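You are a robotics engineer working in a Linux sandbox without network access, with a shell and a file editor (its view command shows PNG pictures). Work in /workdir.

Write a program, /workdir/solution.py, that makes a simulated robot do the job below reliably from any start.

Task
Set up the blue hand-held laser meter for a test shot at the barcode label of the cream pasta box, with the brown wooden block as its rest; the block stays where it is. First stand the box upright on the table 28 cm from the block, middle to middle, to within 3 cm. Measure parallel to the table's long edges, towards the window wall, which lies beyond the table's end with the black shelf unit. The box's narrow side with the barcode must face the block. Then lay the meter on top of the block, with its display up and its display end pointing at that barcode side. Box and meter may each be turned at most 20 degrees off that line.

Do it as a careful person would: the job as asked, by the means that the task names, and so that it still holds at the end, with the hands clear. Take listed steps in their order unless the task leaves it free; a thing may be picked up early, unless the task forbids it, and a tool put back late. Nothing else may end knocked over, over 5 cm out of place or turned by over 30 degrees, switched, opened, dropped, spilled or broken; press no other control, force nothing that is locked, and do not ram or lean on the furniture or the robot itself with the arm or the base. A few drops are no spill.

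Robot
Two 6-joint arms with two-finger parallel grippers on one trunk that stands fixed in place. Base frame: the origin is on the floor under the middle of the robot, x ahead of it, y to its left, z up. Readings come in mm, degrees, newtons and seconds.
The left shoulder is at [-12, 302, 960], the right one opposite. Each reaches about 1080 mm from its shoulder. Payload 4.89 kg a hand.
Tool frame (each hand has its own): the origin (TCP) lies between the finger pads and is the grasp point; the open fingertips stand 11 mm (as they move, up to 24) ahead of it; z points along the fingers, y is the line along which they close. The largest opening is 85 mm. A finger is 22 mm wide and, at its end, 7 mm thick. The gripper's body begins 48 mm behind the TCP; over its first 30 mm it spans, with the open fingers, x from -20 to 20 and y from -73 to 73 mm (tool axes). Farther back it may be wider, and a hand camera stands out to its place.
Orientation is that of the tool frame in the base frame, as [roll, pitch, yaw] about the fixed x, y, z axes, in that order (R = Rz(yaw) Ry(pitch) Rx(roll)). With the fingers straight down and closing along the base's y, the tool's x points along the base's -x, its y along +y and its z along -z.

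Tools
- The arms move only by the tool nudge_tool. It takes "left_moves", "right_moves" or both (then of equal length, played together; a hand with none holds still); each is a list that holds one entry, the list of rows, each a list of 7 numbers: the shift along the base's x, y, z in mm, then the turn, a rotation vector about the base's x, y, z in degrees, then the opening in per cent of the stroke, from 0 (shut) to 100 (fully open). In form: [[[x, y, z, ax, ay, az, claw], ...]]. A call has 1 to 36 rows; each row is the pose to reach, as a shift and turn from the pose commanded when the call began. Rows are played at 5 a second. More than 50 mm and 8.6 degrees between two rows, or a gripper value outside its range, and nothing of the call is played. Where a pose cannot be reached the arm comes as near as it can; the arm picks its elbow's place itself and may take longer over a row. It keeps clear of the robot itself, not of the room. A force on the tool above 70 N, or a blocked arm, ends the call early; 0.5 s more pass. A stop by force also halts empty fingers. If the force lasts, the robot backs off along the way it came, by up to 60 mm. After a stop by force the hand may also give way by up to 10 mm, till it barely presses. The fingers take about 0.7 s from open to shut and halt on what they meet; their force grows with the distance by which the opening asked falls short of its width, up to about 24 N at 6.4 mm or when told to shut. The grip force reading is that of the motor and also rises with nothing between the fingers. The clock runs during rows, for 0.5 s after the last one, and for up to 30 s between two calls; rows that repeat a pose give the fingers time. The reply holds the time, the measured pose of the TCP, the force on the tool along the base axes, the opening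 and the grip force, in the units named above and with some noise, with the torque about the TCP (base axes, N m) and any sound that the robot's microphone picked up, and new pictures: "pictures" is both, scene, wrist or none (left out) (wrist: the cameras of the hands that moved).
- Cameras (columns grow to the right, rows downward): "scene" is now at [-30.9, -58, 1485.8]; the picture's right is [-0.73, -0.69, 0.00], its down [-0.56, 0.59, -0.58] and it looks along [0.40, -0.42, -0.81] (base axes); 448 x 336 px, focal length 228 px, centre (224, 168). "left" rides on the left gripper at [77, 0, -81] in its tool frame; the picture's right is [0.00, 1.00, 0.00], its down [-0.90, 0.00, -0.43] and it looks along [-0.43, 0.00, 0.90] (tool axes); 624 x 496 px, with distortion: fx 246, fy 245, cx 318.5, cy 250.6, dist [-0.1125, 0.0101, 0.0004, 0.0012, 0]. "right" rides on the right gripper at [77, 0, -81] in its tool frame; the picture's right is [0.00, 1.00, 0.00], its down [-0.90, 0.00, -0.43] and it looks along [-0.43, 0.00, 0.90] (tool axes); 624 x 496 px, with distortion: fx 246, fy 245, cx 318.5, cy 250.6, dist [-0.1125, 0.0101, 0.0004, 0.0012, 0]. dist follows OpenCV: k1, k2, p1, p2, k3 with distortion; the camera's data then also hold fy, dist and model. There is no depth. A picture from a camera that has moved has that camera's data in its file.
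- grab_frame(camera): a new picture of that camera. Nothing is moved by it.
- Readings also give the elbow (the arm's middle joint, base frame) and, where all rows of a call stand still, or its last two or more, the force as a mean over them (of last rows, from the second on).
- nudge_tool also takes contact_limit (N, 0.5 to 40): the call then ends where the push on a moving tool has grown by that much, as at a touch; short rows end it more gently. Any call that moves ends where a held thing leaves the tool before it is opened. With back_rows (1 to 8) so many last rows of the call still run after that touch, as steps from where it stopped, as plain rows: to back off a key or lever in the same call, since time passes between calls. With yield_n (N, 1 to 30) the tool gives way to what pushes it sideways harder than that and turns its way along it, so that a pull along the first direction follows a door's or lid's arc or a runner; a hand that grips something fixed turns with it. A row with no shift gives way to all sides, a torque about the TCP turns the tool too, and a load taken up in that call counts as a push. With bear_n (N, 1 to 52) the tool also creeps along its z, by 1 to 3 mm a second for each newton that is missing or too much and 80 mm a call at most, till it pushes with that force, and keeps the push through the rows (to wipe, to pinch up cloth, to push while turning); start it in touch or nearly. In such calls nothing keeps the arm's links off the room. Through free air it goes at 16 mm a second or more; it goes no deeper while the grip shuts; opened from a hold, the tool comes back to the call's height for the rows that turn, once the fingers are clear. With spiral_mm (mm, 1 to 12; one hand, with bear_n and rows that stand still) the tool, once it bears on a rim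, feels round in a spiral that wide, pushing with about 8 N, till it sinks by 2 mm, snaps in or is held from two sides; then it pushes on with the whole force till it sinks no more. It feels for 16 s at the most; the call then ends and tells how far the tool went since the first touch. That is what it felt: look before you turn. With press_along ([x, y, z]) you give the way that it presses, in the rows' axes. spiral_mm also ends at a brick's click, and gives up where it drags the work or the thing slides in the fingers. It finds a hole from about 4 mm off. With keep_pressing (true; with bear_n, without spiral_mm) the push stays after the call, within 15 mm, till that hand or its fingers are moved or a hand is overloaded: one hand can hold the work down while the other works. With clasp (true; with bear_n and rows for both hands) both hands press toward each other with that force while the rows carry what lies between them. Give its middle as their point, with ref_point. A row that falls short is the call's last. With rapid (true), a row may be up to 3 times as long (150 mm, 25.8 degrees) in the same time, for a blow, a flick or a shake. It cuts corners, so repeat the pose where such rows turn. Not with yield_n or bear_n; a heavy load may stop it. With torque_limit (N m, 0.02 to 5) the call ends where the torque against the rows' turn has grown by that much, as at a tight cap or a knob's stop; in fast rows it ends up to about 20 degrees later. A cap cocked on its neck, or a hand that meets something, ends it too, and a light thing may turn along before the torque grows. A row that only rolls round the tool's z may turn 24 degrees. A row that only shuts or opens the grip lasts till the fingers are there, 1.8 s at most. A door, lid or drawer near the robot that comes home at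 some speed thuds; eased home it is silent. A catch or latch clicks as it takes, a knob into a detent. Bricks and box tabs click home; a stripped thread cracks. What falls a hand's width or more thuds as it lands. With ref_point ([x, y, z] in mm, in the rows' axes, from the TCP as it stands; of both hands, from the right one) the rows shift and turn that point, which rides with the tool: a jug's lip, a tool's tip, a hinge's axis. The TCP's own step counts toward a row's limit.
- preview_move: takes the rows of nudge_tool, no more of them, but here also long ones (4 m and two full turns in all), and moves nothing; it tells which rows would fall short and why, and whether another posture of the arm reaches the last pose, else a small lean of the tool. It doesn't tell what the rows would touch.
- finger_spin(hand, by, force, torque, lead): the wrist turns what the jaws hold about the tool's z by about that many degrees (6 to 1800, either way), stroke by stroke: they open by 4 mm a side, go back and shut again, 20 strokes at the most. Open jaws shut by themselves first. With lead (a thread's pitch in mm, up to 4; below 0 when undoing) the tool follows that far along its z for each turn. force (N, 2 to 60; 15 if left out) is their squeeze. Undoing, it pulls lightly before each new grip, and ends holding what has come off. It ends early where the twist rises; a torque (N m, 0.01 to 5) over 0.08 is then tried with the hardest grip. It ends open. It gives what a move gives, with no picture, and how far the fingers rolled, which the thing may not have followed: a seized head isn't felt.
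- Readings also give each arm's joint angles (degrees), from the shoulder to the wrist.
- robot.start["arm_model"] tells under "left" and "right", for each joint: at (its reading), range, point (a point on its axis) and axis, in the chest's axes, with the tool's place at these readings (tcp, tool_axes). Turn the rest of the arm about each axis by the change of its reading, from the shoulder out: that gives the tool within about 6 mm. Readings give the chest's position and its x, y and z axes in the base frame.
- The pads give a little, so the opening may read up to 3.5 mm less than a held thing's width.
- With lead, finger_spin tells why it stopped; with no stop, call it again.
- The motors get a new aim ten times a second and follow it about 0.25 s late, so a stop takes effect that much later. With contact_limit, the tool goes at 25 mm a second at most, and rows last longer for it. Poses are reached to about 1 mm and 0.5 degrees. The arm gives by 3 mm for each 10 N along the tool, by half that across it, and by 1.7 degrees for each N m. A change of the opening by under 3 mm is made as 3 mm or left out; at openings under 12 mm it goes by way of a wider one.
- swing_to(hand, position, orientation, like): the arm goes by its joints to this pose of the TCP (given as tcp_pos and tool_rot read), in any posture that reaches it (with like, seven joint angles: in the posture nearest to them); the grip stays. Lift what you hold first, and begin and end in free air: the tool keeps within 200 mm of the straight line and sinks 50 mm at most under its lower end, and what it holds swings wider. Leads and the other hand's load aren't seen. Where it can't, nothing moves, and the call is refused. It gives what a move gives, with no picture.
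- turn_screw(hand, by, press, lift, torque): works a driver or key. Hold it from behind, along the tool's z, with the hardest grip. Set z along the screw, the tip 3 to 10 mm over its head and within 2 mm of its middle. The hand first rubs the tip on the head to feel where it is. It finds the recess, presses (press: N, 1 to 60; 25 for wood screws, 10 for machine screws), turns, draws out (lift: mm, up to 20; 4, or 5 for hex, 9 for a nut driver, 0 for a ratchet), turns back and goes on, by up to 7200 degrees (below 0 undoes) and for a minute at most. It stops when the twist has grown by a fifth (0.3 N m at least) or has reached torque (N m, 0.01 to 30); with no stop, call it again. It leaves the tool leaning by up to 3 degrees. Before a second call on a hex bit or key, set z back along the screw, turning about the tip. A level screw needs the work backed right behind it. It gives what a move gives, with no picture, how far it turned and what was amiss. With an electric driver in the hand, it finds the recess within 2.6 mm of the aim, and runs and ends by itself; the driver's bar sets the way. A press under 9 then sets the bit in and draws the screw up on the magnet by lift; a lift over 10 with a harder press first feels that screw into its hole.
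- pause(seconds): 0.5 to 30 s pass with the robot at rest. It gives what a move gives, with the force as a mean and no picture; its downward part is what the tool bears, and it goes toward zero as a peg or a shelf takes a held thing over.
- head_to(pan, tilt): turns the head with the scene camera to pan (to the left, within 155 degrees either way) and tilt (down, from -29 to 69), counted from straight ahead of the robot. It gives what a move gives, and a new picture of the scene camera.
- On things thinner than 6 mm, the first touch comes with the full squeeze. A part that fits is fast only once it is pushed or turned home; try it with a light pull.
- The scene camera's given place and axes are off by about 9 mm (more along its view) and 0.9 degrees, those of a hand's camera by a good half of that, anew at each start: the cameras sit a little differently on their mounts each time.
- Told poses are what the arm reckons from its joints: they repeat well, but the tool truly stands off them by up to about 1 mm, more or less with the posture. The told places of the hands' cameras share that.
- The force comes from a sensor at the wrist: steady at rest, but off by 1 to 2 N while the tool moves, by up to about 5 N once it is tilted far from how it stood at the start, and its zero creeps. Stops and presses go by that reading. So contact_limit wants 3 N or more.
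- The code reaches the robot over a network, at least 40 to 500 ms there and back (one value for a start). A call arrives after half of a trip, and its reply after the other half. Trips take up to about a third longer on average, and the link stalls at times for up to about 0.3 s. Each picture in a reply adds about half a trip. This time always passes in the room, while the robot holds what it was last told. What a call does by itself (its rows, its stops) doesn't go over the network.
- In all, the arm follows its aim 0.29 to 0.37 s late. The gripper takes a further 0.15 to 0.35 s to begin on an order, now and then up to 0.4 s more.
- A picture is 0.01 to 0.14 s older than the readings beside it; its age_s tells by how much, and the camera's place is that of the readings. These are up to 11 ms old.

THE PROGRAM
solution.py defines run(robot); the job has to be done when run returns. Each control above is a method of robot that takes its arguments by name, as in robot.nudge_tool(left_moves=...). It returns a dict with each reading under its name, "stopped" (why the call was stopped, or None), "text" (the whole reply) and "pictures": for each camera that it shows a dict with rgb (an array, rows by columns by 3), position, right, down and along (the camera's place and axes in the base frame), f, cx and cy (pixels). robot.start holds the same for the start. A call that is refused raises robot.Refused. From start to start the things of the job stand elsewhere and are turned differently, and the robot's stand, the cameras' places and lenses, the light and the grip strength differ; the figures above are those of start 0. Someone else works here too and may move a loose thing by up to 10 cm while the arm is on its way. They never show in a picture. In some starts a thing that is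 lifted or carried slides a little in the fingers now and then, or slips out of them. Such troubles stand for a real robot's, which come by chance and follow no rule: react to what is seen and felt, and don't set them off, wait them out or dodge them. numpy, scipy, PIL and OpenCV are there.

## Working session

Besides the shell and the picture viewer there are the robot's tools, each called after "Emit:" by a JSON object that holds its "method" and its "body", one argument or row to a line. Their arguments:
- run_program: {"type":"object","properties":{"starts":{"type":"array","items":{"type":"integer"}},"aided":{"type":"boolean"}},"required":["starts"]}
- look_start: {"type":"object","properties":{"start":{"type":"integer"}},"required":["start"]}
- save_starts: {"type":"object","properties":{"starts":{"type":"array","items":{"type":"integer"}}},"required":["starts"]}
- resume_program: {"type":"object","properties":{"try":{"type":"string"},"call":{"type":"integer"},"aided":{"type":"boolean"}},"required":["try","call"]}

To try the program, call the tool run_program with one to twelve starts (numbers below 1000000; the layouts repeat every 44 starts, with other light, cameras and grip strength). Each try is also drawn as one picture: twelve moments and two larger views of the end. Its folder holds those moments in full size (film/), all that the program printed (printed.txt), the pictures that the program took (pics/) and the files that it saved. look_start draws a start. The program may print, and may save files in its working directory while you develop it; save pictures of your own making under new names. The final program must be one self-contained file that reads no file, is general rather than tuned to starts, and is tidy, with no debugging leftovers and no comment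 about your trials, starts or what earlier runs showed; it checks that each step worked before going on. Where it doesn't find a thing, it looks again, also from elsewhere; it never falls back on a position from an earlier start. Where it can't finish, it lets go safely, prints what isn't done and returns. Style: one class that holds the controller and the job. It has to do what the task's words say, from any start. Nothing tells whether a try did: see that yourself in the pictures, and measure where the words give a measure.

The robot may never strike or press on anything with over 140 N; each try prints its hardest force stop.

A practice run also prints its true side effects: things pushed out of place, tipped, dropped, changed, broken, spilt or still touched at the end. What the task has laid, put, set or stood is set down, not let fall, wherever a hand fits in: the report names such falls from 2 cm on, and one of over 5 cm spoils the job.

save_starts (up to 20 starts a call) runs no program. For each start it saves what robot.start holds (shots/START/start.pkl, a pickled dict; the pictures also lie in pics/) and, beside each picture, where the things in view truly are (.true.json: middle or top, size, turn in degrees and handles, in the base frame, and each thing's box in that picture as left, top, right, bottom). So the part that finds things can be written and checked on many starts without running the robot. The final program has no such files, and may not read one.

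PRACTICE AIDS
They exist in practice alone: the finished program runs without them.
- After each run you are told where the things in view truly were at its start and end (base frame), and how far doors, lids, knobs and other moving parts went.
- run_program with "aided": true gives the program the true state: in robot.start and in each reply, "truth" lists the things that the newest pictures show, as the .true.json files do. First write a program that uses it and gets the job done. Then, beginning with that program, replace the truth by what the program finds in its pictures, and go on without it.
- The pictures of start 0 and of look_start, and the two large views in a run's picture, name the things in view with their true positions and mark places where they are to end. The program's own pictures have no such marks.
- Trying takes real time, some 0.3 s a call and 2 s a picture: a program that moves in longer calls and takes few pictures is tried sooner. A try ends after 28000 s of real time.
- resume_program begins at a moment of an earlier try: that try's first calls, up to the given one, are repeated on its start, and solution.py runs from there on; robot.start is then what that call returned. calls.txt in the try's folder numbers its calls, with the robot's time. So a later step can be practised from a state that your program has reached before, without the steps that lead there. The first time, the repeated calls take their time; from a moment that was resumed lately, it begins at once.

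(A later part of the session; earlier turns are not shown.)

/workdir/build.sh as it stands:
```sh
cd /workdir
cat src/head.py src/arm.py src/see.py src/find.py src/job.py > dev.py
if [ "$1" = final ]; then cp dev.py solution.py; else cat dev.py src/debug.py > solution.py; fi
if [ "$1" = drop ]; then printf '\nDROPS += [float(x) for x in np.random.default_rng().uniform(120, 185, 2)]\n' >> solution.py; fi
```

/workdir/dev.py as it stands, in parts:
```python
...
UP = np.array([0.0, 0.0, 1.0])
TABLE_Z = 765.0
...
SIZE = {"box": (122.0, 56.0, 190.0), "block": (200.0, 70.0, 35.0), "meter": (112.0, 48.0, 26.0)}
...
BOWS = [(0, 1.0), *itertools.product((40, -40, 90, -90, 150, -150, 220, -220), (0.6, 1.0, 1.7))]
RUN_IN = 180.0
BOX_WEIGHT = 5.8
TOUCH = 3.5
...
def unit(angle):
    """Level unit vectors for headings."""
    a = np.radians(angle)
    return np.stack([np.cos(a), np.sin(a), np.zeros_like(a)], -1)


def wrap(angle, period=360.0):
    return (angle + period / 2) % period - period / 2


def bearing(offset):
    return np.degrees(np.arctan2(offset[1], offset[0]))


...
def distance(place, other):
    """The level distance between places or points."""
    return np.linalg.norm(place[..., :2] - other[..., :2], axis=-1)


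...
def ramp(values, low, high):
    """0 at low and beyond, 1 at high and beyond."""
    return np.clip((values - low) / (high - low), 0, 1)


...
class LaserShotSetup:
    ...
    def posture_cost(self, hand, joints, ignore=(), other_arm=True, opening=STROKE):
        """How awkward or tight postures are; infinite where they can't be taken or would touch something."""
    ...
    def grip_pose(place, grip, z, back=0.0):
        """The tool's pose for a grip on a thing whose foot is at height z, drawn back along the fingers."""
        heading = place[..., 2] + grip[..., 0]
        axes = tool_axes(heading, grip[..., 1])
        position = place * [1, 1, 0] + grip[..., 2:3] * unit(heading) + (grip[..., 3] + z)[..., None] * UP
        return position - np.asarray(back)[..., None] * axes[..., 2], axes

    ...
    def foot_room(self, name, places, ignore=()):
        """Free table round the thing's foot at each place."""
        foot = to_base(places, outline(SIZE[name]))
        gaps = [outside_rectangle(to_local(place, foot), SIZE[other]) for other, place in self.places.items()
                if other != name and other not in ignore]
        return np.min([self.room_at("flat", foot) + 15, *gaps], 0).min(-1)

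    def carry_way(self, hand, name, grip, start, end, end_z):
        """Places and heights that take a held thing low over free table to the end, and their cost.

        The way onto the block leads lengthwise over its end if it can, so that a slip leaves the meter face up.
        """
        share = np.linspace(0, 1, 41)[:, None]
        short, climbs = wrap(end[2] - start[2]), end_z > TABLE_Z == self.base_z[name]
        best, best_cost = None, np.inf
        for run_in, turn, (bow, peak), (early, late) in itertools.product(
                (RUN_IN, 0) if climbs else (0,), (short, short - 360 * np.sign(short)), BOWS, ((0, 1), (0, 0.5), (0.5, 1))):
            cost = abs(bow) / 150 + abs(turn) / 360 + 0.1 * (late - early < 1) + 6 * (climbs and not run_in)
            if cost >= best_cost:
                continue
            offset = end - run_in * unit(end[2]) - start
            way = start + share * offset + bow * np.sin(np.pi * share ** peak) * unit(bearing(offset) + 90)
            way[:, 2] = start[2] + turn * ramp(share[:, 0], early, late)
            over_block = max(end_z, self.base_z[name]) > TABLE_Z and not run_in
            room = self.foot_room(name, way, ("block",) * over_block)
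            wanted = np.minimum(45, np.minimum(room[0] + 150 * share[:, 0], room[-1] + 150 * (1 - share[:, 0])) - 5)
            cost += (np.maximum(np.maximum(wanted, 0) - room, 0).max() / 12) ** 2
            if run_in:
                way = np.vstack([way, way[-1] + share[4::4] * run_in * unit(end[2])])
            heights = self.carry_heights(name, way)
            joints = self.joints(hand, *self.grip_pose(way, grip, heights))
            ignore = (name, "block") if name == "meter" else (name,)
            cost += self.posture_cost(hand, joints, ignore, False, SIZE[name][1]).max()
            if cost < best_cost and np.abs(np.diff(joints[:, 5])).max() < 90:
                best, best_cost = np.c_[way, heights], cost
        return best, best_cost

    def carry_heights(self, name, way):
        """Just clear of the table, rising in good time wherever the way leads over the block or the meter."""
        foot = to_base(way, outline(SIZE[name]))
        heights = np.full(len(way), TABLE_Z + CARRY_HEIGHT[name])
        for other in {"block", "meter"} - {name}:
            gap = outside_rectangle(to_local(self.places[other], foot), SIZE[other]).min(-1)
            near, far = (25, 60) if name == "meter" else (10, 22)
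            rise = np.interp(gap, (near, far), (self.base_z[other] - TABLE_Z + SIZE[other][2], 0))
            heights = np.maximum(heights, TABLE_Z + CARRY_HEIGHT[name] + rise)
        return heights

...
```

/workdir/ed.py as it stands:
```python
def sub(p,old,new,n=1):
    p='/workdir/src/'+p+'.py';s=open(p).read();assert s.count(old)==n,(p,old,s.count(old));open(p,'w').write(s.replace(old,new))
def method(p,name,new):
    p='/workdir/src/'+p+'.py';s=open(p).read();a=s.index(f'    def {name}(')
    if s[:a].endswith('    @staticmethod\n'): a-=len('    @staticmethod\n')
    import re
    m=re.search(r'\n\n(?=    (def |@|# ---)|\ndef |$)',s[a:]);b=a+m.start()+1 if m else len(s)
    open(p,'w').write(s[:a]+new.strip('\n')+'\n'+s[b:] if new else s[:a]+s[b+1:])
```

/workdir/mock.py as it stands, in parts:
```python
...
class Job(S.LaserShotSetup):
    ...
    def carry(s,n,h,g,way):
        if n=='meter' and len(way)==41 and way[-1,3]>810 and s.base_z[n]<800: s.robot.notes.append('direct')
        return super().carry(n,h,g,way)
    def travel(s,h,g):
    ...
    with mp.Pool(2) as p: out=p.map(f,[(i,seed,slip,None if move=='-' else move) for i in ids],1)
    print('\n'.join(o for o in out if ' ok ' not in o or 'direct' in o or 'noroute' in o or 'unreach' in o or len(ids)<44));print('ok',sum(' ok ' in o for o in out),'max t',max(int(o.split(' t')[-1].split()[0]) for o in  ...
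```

View /workdir/v/p.png

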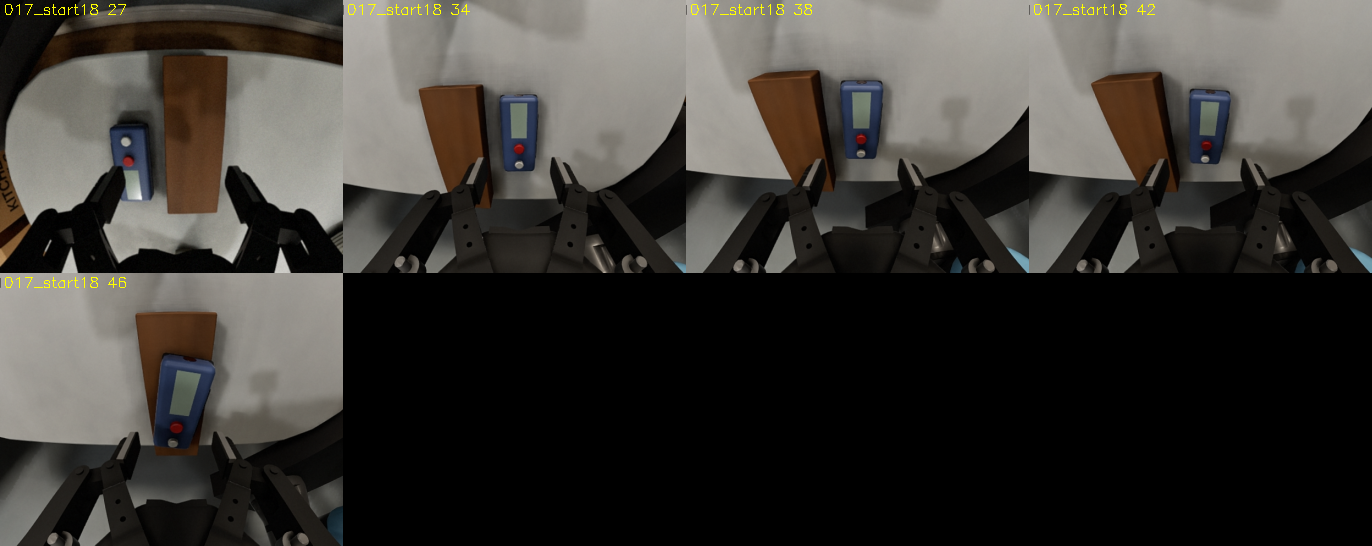

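```bash
cd /workdir && python3 - <<'E'
from ed import *
method('arm','carry_way','''
    def carry_way(self, hand, name, grip, start, end, end_z):
        """Places and heights that take a held thing low over free table to the end, and their cost.

        The meter crosses the block's edge display first if it can, so that a slip leaves it face up and free to grip.
        """
        share = np.linspace(0, 1, 41)[:, None]
        climbs = end_z > TABLE_Z == self.base_z[name]
        best, best_cost = None, np.inf
        for (run_in, swivel, cost), detour, (bow, peak), (early, late) in itertools.product(
                RUN_INS if climbs else [(0, 0, 0)], (0, 360), BOWS, ((0, 1), (0, 0.5), (0.5, 1))):
            entry = end - run_in * unit(end[2] + swivel) + swivel * UP
            turn = wrap(entry[2] - start[2])
            turn -= detour * np.sign(turn)
            cost += abs(bow) / 150 + abs(turn) / 360 + 0.1 * (late - early < 1) + climbs * distance(start, entry) / 400
            if cost >= best_cost:
                continue
            way = start + share * (entry - start) + bow * np.sin(np.pi * share ** peak) * unit(bearing(entry - start) + 90)
            way[:, 2] = start[2] + turn * ramp(share[:, 0], early, late)
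            over_block = max(end_z, self.base_z[name]) > TABLE_Z and not run_in
            room = self.foot_room(name, way, ("block",) * over_block)
            wanted = np.clip(np.minimum(room[0] + 150 * share[:, 0], room[-1] + 150 * (1 - share[:, 0])) - 5, 0, 45)
            cost += (np.maximum(wanted - room, 0).max() / 12) ** 2
            if run_in:
                way = np.vstack([way, way[-1] + share[2::2] * run_in * unit(entry[2])])
                way = np.vstack([way, way[-1] - share[4::4] * swivel * UP])
            heights = self.carry_heights(name, way)
            joints = self.joints(hand, *self.grip_pose(way, grip, heights))
            ignore = (name, "block") if name == "meter" else (name,)
            cost += self.posture_cost(hand, joints, ignore, False, SIZE[name][1]).max()
            if cost < best_cost and np.abs(np.diff(joints[:, 5])).max() < 90:
                best, best_cost = np.c_[way, heights], cost
        return best, best_cost
''')
sub('arm','''            near, far = (25, 60) if name == "meter" else (10, 22)
            rise = np.interp(gap, (near, far), (self.base_z[other] - TABLE_Z + SIZE[other][2], 0))
''','''            rise = ramp(gap, 26, 11) * (self.base_z[other] - TABLE_Z + SIZE[other][2])
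''')
sub('head','RUN_IN = 180.0\n','RUN_INS = [(184, 0, 0.0), (119, 90, 0.6), (119, -90, 0.6), (0, 0, 8.0)]\n')
E
sh build.sh; export OMP_NUM_THREADS=1; sed -i "s/        return super().carry(n,h,g,way)/        if len(way)>41: s.robot.notes.append('side' if abs(way[-1,2]-way[-11,2])>1 else 'end')\n        return super().carry(n,h,g,way)/; s/print('ok',/print('side',sum('side' in o for o in out),'ok',/" mock.py; python3 mock.py 0 0 -;python3 mock.py 3 0 meter; python3 mock.py 4 0 meter;python3 mock.py 5 0 box; python3 mock.py 6 0 box
```

```text
side 18 ok 44 max t 151

side 18 ok 44 max t 161

side 18 ok 44 max t 161

side 17 ok 44 max t 182

side 17 ok 44 max t 182
```

Emit:
{"method": "run_program", "body": {
  "starts": [27,28,29,30,31,32,34,35,36,37,38,39],
  "aided": true
}}

```text
start 27: the program ran to its end; ended at 182 s after 88 calls; force stops 0; side effects: none; picture: runs/018_start27/film.png
truly, at the start (base frame, mm): pasta box middle [787.0, -309.0, 860.0], turned -115.0 degrees; dining table top [1075.0, -14.0, 765.0], turned 135.0 degrees; laser distance meter middle [500.0, 88.0, 778.0], turned -31.0 degrees; wooden trivet middle [602.0, 135.0, 782.0], turned 135.0 degrees; distance meter measure button middle [490.0, 95.0, 794.0], slid to -0.0 (shut 0.0, open 3.0); distance meter clear button middle [467.0, 108.0, 794.0], slid to -0.0 (shut 0.0, open 3.0)
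truly, at the end (base frame, mm): pasta box middle [798.0, -62.0, 860.0], turned 134.0 degrees; dining table top [1075.0, -14.0, 765.0], turned 135.0 degrees; laser distance meter middle [601.0, 136.0, 813.0], turned -44.0 degrees; wooden trivet middle [602.0, 135.0, 782.0], turned 135.0 degrees; distance meter clear button middle [574.0, 163.0, 829.0], slid to -0.0 (shut 0.0, open 3.0)
truly, parts that move: distance meter measure button slides from 0 (shut) to 3 (open) mm: -0 at the start, -0 to -0 on the way, -0 at the end; distance meter clear button slides from 0 (shut) to 3 (open) mm: -0 at the start, -0 to -0 on the way, -0 at the end
['Done: the box stands in line with the block, and the meter lies on the block, aimed at the barcode.'] t 181.5 plans 4 pics 31

start 28: the program ran to its end; ended at 159 s after 66 calls; force stops 0; side effects: none; picture: runs/018_start28/film.png
truly, at the start (base frame, mm): pasta box middle [896.0, 67.0, 860.0], turned -115.0 degrees; dining table top [1075.0, -14.0, 765.0], turned 135.0 degrees; laser distance meter middle [672.0, 364.0, 778.0], turned 25.0 degrees; wooden trivet middle [624.0, 136.0, 782.0], turned 135.0 degrees; distance meter measure button middle [662.0, 359.0, 794.0], slid to -0.0 (shut 0.0, open 3.0); distance meter clear button middle [638.0, 348.0, 794.0], slid to -0.0 (shut 0.0, open 3.0); blue-rimmed plate middle [963.0, 467.0, 805.0], turned 133.0 degrees; blue-rimmed plate middle [962.0, 466.0, 799.0], turned 135.0 degrees; blue-rimmed plate middle [962.0, 467.0, 792.0], turned 135.0 degrees; blue-rimmed plate middle [965.0, 468.0, 786.0], turned 135.0 degrees; blue-rimmed plate middle [965.0, 468.0, 780.0], turned 134.0 degrees
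truly, at the end (base frame, mm): pasta box middle [818.0, -62.0, 860.0], turned 135.0 degrees; dining table top [1075.0, -14.0, 765.0], turned 135.0 degrees; laser distance meter middle [622.0, 135.0, 813.0], turned -45.0 degrees; wooden trivet middle [624.0, 136.0, 782.0], turned 135.0 degrees
truly, parts that move: distance meter measure button slides from 0 (shut) to 3 (open) mm: -0 at the start, -0 to -0 on the way, -0 at the end; distance meter clear button slides from 0 (shut) to 3 (open) mm: -0 at the start, -0 to -0 on the way, -0 at the end
['Done: the box stands in line with the block, and the meter lies on the block, aimed at the barcode.'] t 158.7 plans 2 pics 24

start 29: the program ran to its end; ended at 171 s after 69 calls; force stops 0; side effects: none; picture: runs/018_start29/film.png
truly, at the start (base frame, mm): pasta box middle [684.0, -98.0, 860.0], turned -115.0 degrees; dining table top [1075.0, -14.0, 765.0], turned 135.0 degrees; laser distance meter middle [363.0, 148.0, 778.0], turned 124.0 degrees; wooden trivet middle [795.0, 66.0, 782.0], turned 135.0 degrees; distance meter clear button middle [385.0, 117.0, 794.0], slid to -0.0 (shut 0.0, open 3.0); distance meter measure button middle [370.0, 139.0, 794.0], slid to -0.0 (shut 0.0, open 3.0)
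truly, at the end (base frame, mm): pasta box middle [991.0, -130.0, 860.0], turned 136.0 degrees; dining table top [1075.0, -14.0, 765.0], turned 135.0 degrees; laser distance meter middle [793.0, 65.0, 813.0], turned -45.0 degrees; wooden trivet middle [795.0, 66.0, 782.0], turned 135.0 degrees
truly, parts that move: distance meter clear button slides from 0 (shut) to 3 (open) mm: -0 at the start, -0 to -0 on the way, -0 at the end; distance meter measure button slides from 0 (shut) to 3 (open) mm: -0 at the start, -0 to -0 on the way, -0 at the end
['Done: the box stands in line with the block, and the meter lies on the block, aimed at the barcode.'] t 170.7 plans 2 pics 24

start 30: the program ran to its end; ended at 213 s after 97 calls; force stops 0; side effects: none; picture: runs/018_start30/film.png
truly, at the start (base frame, mm): pasta box middle [379.0, -112.0, 860.0], turned -160.0 degrees; dining table top [750.0, -170.0, 765.0], turned 90.0 degrees; laser distance meter middle [480.0, 232.0, 778.0], turned -58.0 degrees; wooden trivet middle [651.0, 8.0, 782.0], turned 90.0 degrees; lid middle [600.0, -436.0, 1036.0], turned 101.0 degrees; vegetable oil bottle middle [600.0, -436.0, 905.0], turned 101.0 degrees; lid middle [600.0, -524.0, 1060.0], turned 109.0 degrees; elderflower bottle middle [600.0, -524.0, 918.0], turned 109.0 degrees; wine glass middle [838.0, -416.0, 852.0], turned 93.0 degrees; lid middle [600.0, -612.0, 996.0], turned 85.0 degrees; wine glass middle [838.0, -499.0, 852.0], turned 92.0 degrees; condiment bottle middle [600.0, -612.0, 885.0], turned 85.0 degrees; distance meter measure button middle [474.0, 242.0, 794.0], slid to -0.0 (shut 0.0, open 3.0); distance meter clear button middle [460.0, 265.0, 794.0], slid to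 -0.0 (shut 0.0, open 3.0); wine glass middle [922.0, -417.0, 852.0], turned 94.0 degrees; bottle tray middle [600.0, -570.0, 775.0], turned 90.0 degrees
truly, at the end (base frame, mm): pasta box middle [651.0, -272.0, 860.0], turned 90.0 degrees; dining table top [750.0, -170.0, 765.0], turned 90.0 degrees; laser distance meter middle [652.0, 10.0, 813.0], turned -90.0 degrees; wooden trivet middle [651.0, 8.0, 782.0], turned 90.0 degrees; lid middle [600.0, -436.0, 1036.0], turned 101.0 degrees; lid middle [600.0, -524.0, 1060.0], turned 109.0 degrees; vegetable oil bottle middle [600.0, -436.0, 905.0], turned 101.0 degrees
truly, parts that move: distance meter measure button slides from 0 (shut) to 3 (open) mm: -0 at the start, -0 to -0 on the way, -0 at the end; distance meter clear button slides from 0 (shut) to 3 (open) mm: -0 at the start, -0 to -0 on the way, -0 at the end
['Done: the box stands in line with the block, and the meter lies on the block, aimed at the barcode.'] t 212.5 plans 5 pics 34

start 31: the program ran to its end; ended at 165 s after 64 calls; force stops 0; side effects: none; picture: runs/018_start31/film.png
truly, at the start (base frame, mm): pasta box middle [586.0, 4.0, 860.0], turned -115.0 degrees; dining table top [1075.0, -14.0, 765.0], turned 135.0 degrees; laser distance meter middle [277.0, 191.0, 778.0], turned 139.0 degrees; wooden trivet middle [720.0, 328.0, 782.0], turned 135.0 degrees
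truly, at the end (base frame, mm): pasta box middle [915.0, 126.0, 860.0], turned 135.0 degrees; dining table top [1075.0, -14.0, 765.0], turned 135.0 degrees; laser distance meter middle [718.0, 328.0, 813.0], turned -46.0 degrees; wooden trivet middle [720.0, 328.0, 782.0], turned 135.0 degrees
truly, parts that move: distance meter measure button slides from 0 (shut) to 3 (open) mm: -0 at the start, -0 to -0 on the way, -0 at the end; distance meter clear button slides from 0 (shut) to 3 (open) mm: -0 at the start, -0 to -0 on the way, -0 at the end
['Done: the box stands in line with the block, and the meter lies on the block, aimed at the barcode.'] t 165.2 plans 2 pics 23

start 32: the program ran to its end; ended at 140 s after 64 calls; force stops 0; side effects: none; picture: runs/018_start32/film.png
truly, at the start (base frame, mm): pasta box middle [606.0, -194.0, 860.0], turned -115.0 degrees; dining table top [1075.0, -14.0, 765.0], turned 135.0 degrees; laser distance meter middle [300.0, 253.0, 778.0], turned -95.0 degrees; wooden trivet middle [540.0, 62.0, 782.0], turned 135.0 degrees; distance meter measure button middle [301.0, 265.0, 794.0], slid to -0.0 (shut 0.0, open 3.0); distance meter clear button middle [303.0, 291.0, 794.0], slid to -0.0 (shut 0.0, open 3.0)
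truly, at the end (base frame, mm): pasta box middle [738.0, -137.0, 860.0], turned 135.0 degrees; dining table top [1075.0, -14.0, 765.0], turned 135.0 degrees; laser distance meter middle [540.0, 60.0, 813.0], turned -45.0 degrees; wooden trivet middle [540.0, 62.0, 782.0], turned 135.0 degrees
truly, parts that move: distance meter measure button slides from 0 (shut) to 3 (open) mm: -0 at the start, -0 to -0 on the way, -0 at the end; distance meter clear button slides from 0 (shut) to 3 (open) mm: -0 at the start, -0 to -0 on the way, -0 at the end
['Done: the box stands in line with the block, and the meter lies on the block, aimed at the barcode.'] t 139.5 plans 2 pics 23

start 34: the program ran to its end; ended at 240 s after 112 calls; force stops 0; side effects: none; picture: runs/018_start34/film.png
truly, at the start (base frame, mm): pasta box middle [727.0, -187.0, 860.0], turned -115.0 degrees; dining table top [1075.0, -14.0, 765.0], turned 135.0 degrees; laser distance meter middle [423.0, 115.0, 778.0], turned 165.0 degrees; wooden trivet middle [760.0, -21.0, 782.0], turned 135.0 degrees; distance meter clear button middle [459.0, 104.0, 794.0], slid to -0.0 (shut 0.0, open 3.0); distance meter measure button middle [434.0, 111.0, 794.0], slid to -0.0 (shut 0.0, open 3.0)
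truly, at the end (base frame, mm): pasta box middle [954.0, -219.0, 860.0], turned 135.0 degrees; dining table top [1075.0, -14.0, 765.0], turned 135.0 degrees; laser distance meter middle [762.0, -21.0, 813.0], turned -46.0 degrees; wooden trivet middle [760.0, -21.0, 782.0], turned 135.0 degrees
truly, parts that move: distance meter clear button slides from 0 (shut) to 3 (open) mm: -0 at the start, -0 to -0 on the way, -0 at the end; distance meter measure button slides from 0 (shut) to 3 (open) mm: -0 at the start, -0 to -0 on the way, -0 at the end
['Done: the box stands in line with the block, and the meter lies on the block, aimed at the barcode.'] t 239.5 plans 6 pics 39

start 35: the program ran to its end; ended at 129 s after 64 calls; force stops 0; side effects: none; picture: runs/018_start35/film.png
truly, at the start (base frame, mm): pasta box middle [863.0, -79.0, 860.0], turned -115.0 degrees; dining table top [1075.0, -14.0, 765.0], turned 135.0 degrees; laser distance meter middle [520.0, 273.0, 778.0], turned -70.0 degrees; wooden trivet middle [746.0, 67.0, 782.0], turned 135.0 degrees; distance meter clear button middle [507.0, 309.0, 794.0], slid to -0.0 (shut 0.0, open 3.0); distance meter measure button middle [516.0, 284.0, 794.0], slid to -0.0 (shut 0.0, open 3.0); blue-rimmed plate middle [963.0, 467.0, 805.0], turned 133.0 degrees; blue-rimmed plate middle [962.0, 466.0, 799.0], turned 135.0 degrees
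truly, at the end (base frame, mm): pasta box middle [942.0, -131.0, 860.0], turned 134.0 degrees; dining table top [1075.0, -14.0, 765.0], turned 135.0 degrees; laser distance meter middle [747.0, 67.0, 813.0], turned -45.0 degrees; wooden trivet middle [746.0, 67.0, 782.0], turned 135.0 degrees
truly, parts that move: distance meter clear button slides from 0 (shut) to 3 (open) mm: -0 at the start, -0 to -0 on the way, -0 at the end; distance meter measure button slides from 0 (shut) to 3 (open) mm: -0 at the start, -0 to -0 on the way, -0 at the end
['Done: the box stands in line with the block, and the meter lies on the block, aimed at the barcode.'] t 128.9 plans 2 pics 24

start 36: the program ran to its end; ended at 186 s after 87 calls; force stops 0; side effects: none; picture: runs/018_start36/film.png
truly, at the start (base frame, mm): pasta box middle [887.0, -103.0, 860.0], turned -115.0 degrees; dining table top [1075.0, -14.0, 765.0], turned 135.0 degrees; laser distance meter middle [460.0, -49.0, 778.0], turned 51.0 degrees; wooden trivet middle [683.0, 198.0, 782.0], turned 135.0 degrees; distance meter measure button middle [453.0, -58.0, 794.0], slid to -0.0 (shut 0.0, open 3.0); distance meter clear button middle [436.0, -78.0, 794.0], slid to -0.0 (shut 0.0, open 3.0)
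truly, at the end (base frame, mm): pasta box middle [882.0, -2.0, 860.0], turned 135.0 degrees; dining table top [1075.0, -14.0, 765.0], turned 135.0 degrees; laser distance meter middle [681.0, 199.0, 813.0], turned -45.0 degrees; wooden trivet middle [683.0, 198.0, 782.0], turned 135.0 degrees
truly, parts that move: distance meter measure button slides from 0 (shut) to 3 (open) mm: -0 at the start, -0 to -0 on the way, -0 at the end; distance meter clear button slides from 0 (shut) to 3 (open) mm: -0 at the start, -0 to -0 on the way, -0 at the end
['Done: the box stands in line with the block, and the meter lies on the block, aimed at the barcode.'] t 186.0 plans 4 pics 31

start 37: the program ran to its end; ended at 169 s after 66 calls; force stops 0; side effects: none; picture: runs/018_start37/film.png
truly, at the start (base frame, mm): pasta box middle [390.0, -497.0, 860.0], turned -160.0 degrees; dining table top [750.0, -720.0, 765.0], turned 90.0 degrees; laser distance meter middle [401.0, -191.0, 778.0], turned -84.0 degrees; wooden trivet middle [600.0, -115.0, 782.0], turned 90.0 degrees; distance meter clear button middle [397.0, -153.0, 794.0], slid to -0.0 (shut 0.0, open 3.0); distance meter measure button middle [400.0, -179.0, 794.0], slid to -0.0 (shut 0.0, open 3.0); lid middle [600.0, -986.0, 1036.0], turned 101.0 degrees; vegetable oil bottle middle [600.0, -986.0, 905.0], turned 101.0 degrees
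truly, at the end (base frame, mm): pasta box middle [600.0, -395.0, 860.0], turned 90.0 degrees; dining table top [750.0, -720.0, 765.0], turned 90.0 degrees; laser distance meter middle [600.0, -114.0, 813.0], turned -90.0 degrees; wooden trivet middle [600.0, -115.0, 782.0], turned 90.0 degrees
truly, parts that move: distance meter clear button slides from 0 (shut) to 3 (open) mm: -0 at the start, -0 to -0 on the way, -0 at the end; distance meter measure button slides from 0 (shut) to 3 (open) mm: -0 at the start, -0 to -0 on the way, -0 at the end
['Done: the box stands in line with the block, and the meter lies on the block, aimed at the barcode.'] t 168.6 plans 2 pics 23

start 38: the program ran to its end; ended at 174 s after 64 calls; force stops 0; side effects: none; picture: runs/018_start38/film.png
truly, at the start (base frame, mm): pasta box middle [668.0, -36.0, 860.0], turned -115.0 degrees; dining table top [1075.0, -14.0, 765.0], turned 135.0 degrees; laser distance meter middle [470.0, 6.0, 778.0], turned -171.0 degrees; wooden trivet middle [602.0, 395.0, 782.0], turned 135.0 degrees; distance meter clear button middle [508.0, 12.0, 794.0], slid to -0.0 (shut 0.0, open 3.0); distance meter measure button middle [482.0, 8.0, 794.0], slid to -0.0 (shut 0.0, open 3.0)
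truly, at the end (base frame, mm): pasta box middle [800.0, 199.0, 860.0], turned 135.0 degrees; dining table top [1075.0, -14.0, 765.0], turned 135.0 degrees; laser distance meter middle [600.0, 396.0, 813.0], turned -44.0 degrees; wooden trivet middle [602.0, 395.0, 782.0], turned 135.0 degrees; distance meter clear button middle [573.0, 423.0, 829.0], slid to -0.0 (shut 0.0, open 3.0)
truly, parts that move: distance meter clear button slides from 0 (shut) to 3 (open) mm: -0 at the start, -0 to -0 on the way, -0 at the end; distance meter measure button slides from 0 (shut) to 3 (open) mm: -0 at the start, -0 to -0 on the way, -0 at the end
['Done: the box stands in line with the block, and the meter lies on the block, aimed at the barcode.'] t 173.4 plans 2 pics 23

start 39: the program ran to its end; ended at 149 s after 65 calls; force stops 0; side effects: none; picture: runs/018_start39/film.png
truly, at the start (base frame, mm): pasta box middle [566.0, -22.0, 860.0], turned -115.0 degrees; dining table top [1075.0, -14.0, 765.0], turned 135.0 degrees; laser distance meter middle [435.0, 395.0, 778.0], turned -5.0 degrees; wooden trivet middle [613.0, 149.0, 782.0], turned 135.0 degrees; distance meter measure button middle [423.0, 396.0, 794.0], slid to -0.0 (shut 0.0, open 3.0); distance meter clear button middle [397.0, 398.0, 794.0], slid to -0.0 (shut 0.0, open 3.0); blue-rimmed plate middle [963.0, 467.0, 805.0], turned 133.0 degrees; blue-rimmed plate middle [962.0, 466.0, 799.0], turned 135.0 degrees; blue-rimmed plate middle [962.0, 467.0, 792.0], turned 135.0 degrees; blue-rimmed plate middle [965.0, 468.0, 786.0], turned 135.0 degrees; blue-rimmed plate middle [965.0, 468.0, 780.0], turned 134.0 degrees; blue-rimmed plate middle [965.0, 468.0,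 773.0], turned 135.0 degrees
truly, at the end (base frame, mm): pasta box middle [809.0, -50.0, 860.0], turned 135.0 degrees; dining table top [1075.0, -14.0, 765.0], turned 135.0 degrees; laser distance meter middle [611.0, 150.0, 813.0], turned -45.0 degrees; wooden trivet middle [613.0, 149.0, 782.0], turned 135.0 degrees
truly, parts that move: distance meter measure button slides from 0 (shut) to 3 (open) mm: -0 at the start, -0 to -0 on the way, -0 at the end; distance meter clear button slides from 0 (shut) to 3 (open) mm: -0 at the start, -0 to -0 on the way, -0 at the end
['Done: the box stands in line with the block, and the meter lies on the block, aimed at the barcode.'] t 148.6 plans 2 pics 23
```

```bash
cd /workdir && python3 ev.py 018
```

```text
018_start27 |Br0 t946 |Br0 t944 |Br0 t926 |Ml0 t827
018_start28 |Br35 t930 nobo#12 |Ml0 t827
018_start29 |Br55 t922 nobo#12 |Mr0 t827
018_start30 |Br0 t945 |Br0 t927 |Ml0 out@145.2 |Mr0 moved |Mr0 t831
018_start31 |Bl10 t930 |Ml-24 t829
018_start32 |Br0 t926 |Mr12 t828
018_start34 |Br20 t953 |Br20 t952 |Br20 t952 |Br20 t934 |Mr0 out@172.8 |Mr0 t832
018_start35 |Br35 t930 nobo#12 |Ml0 t827
018_start36 |Br45 t948 nobo#12 |Bl20 t933 |Mr0 moved |Mr0 t827
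018_start37 |Br-10 t930 |Ml0 t828
018_start38 |Bl0 t927 |Ml0 t827
018_start39 |Br0 t926 |Mr0 t827
```

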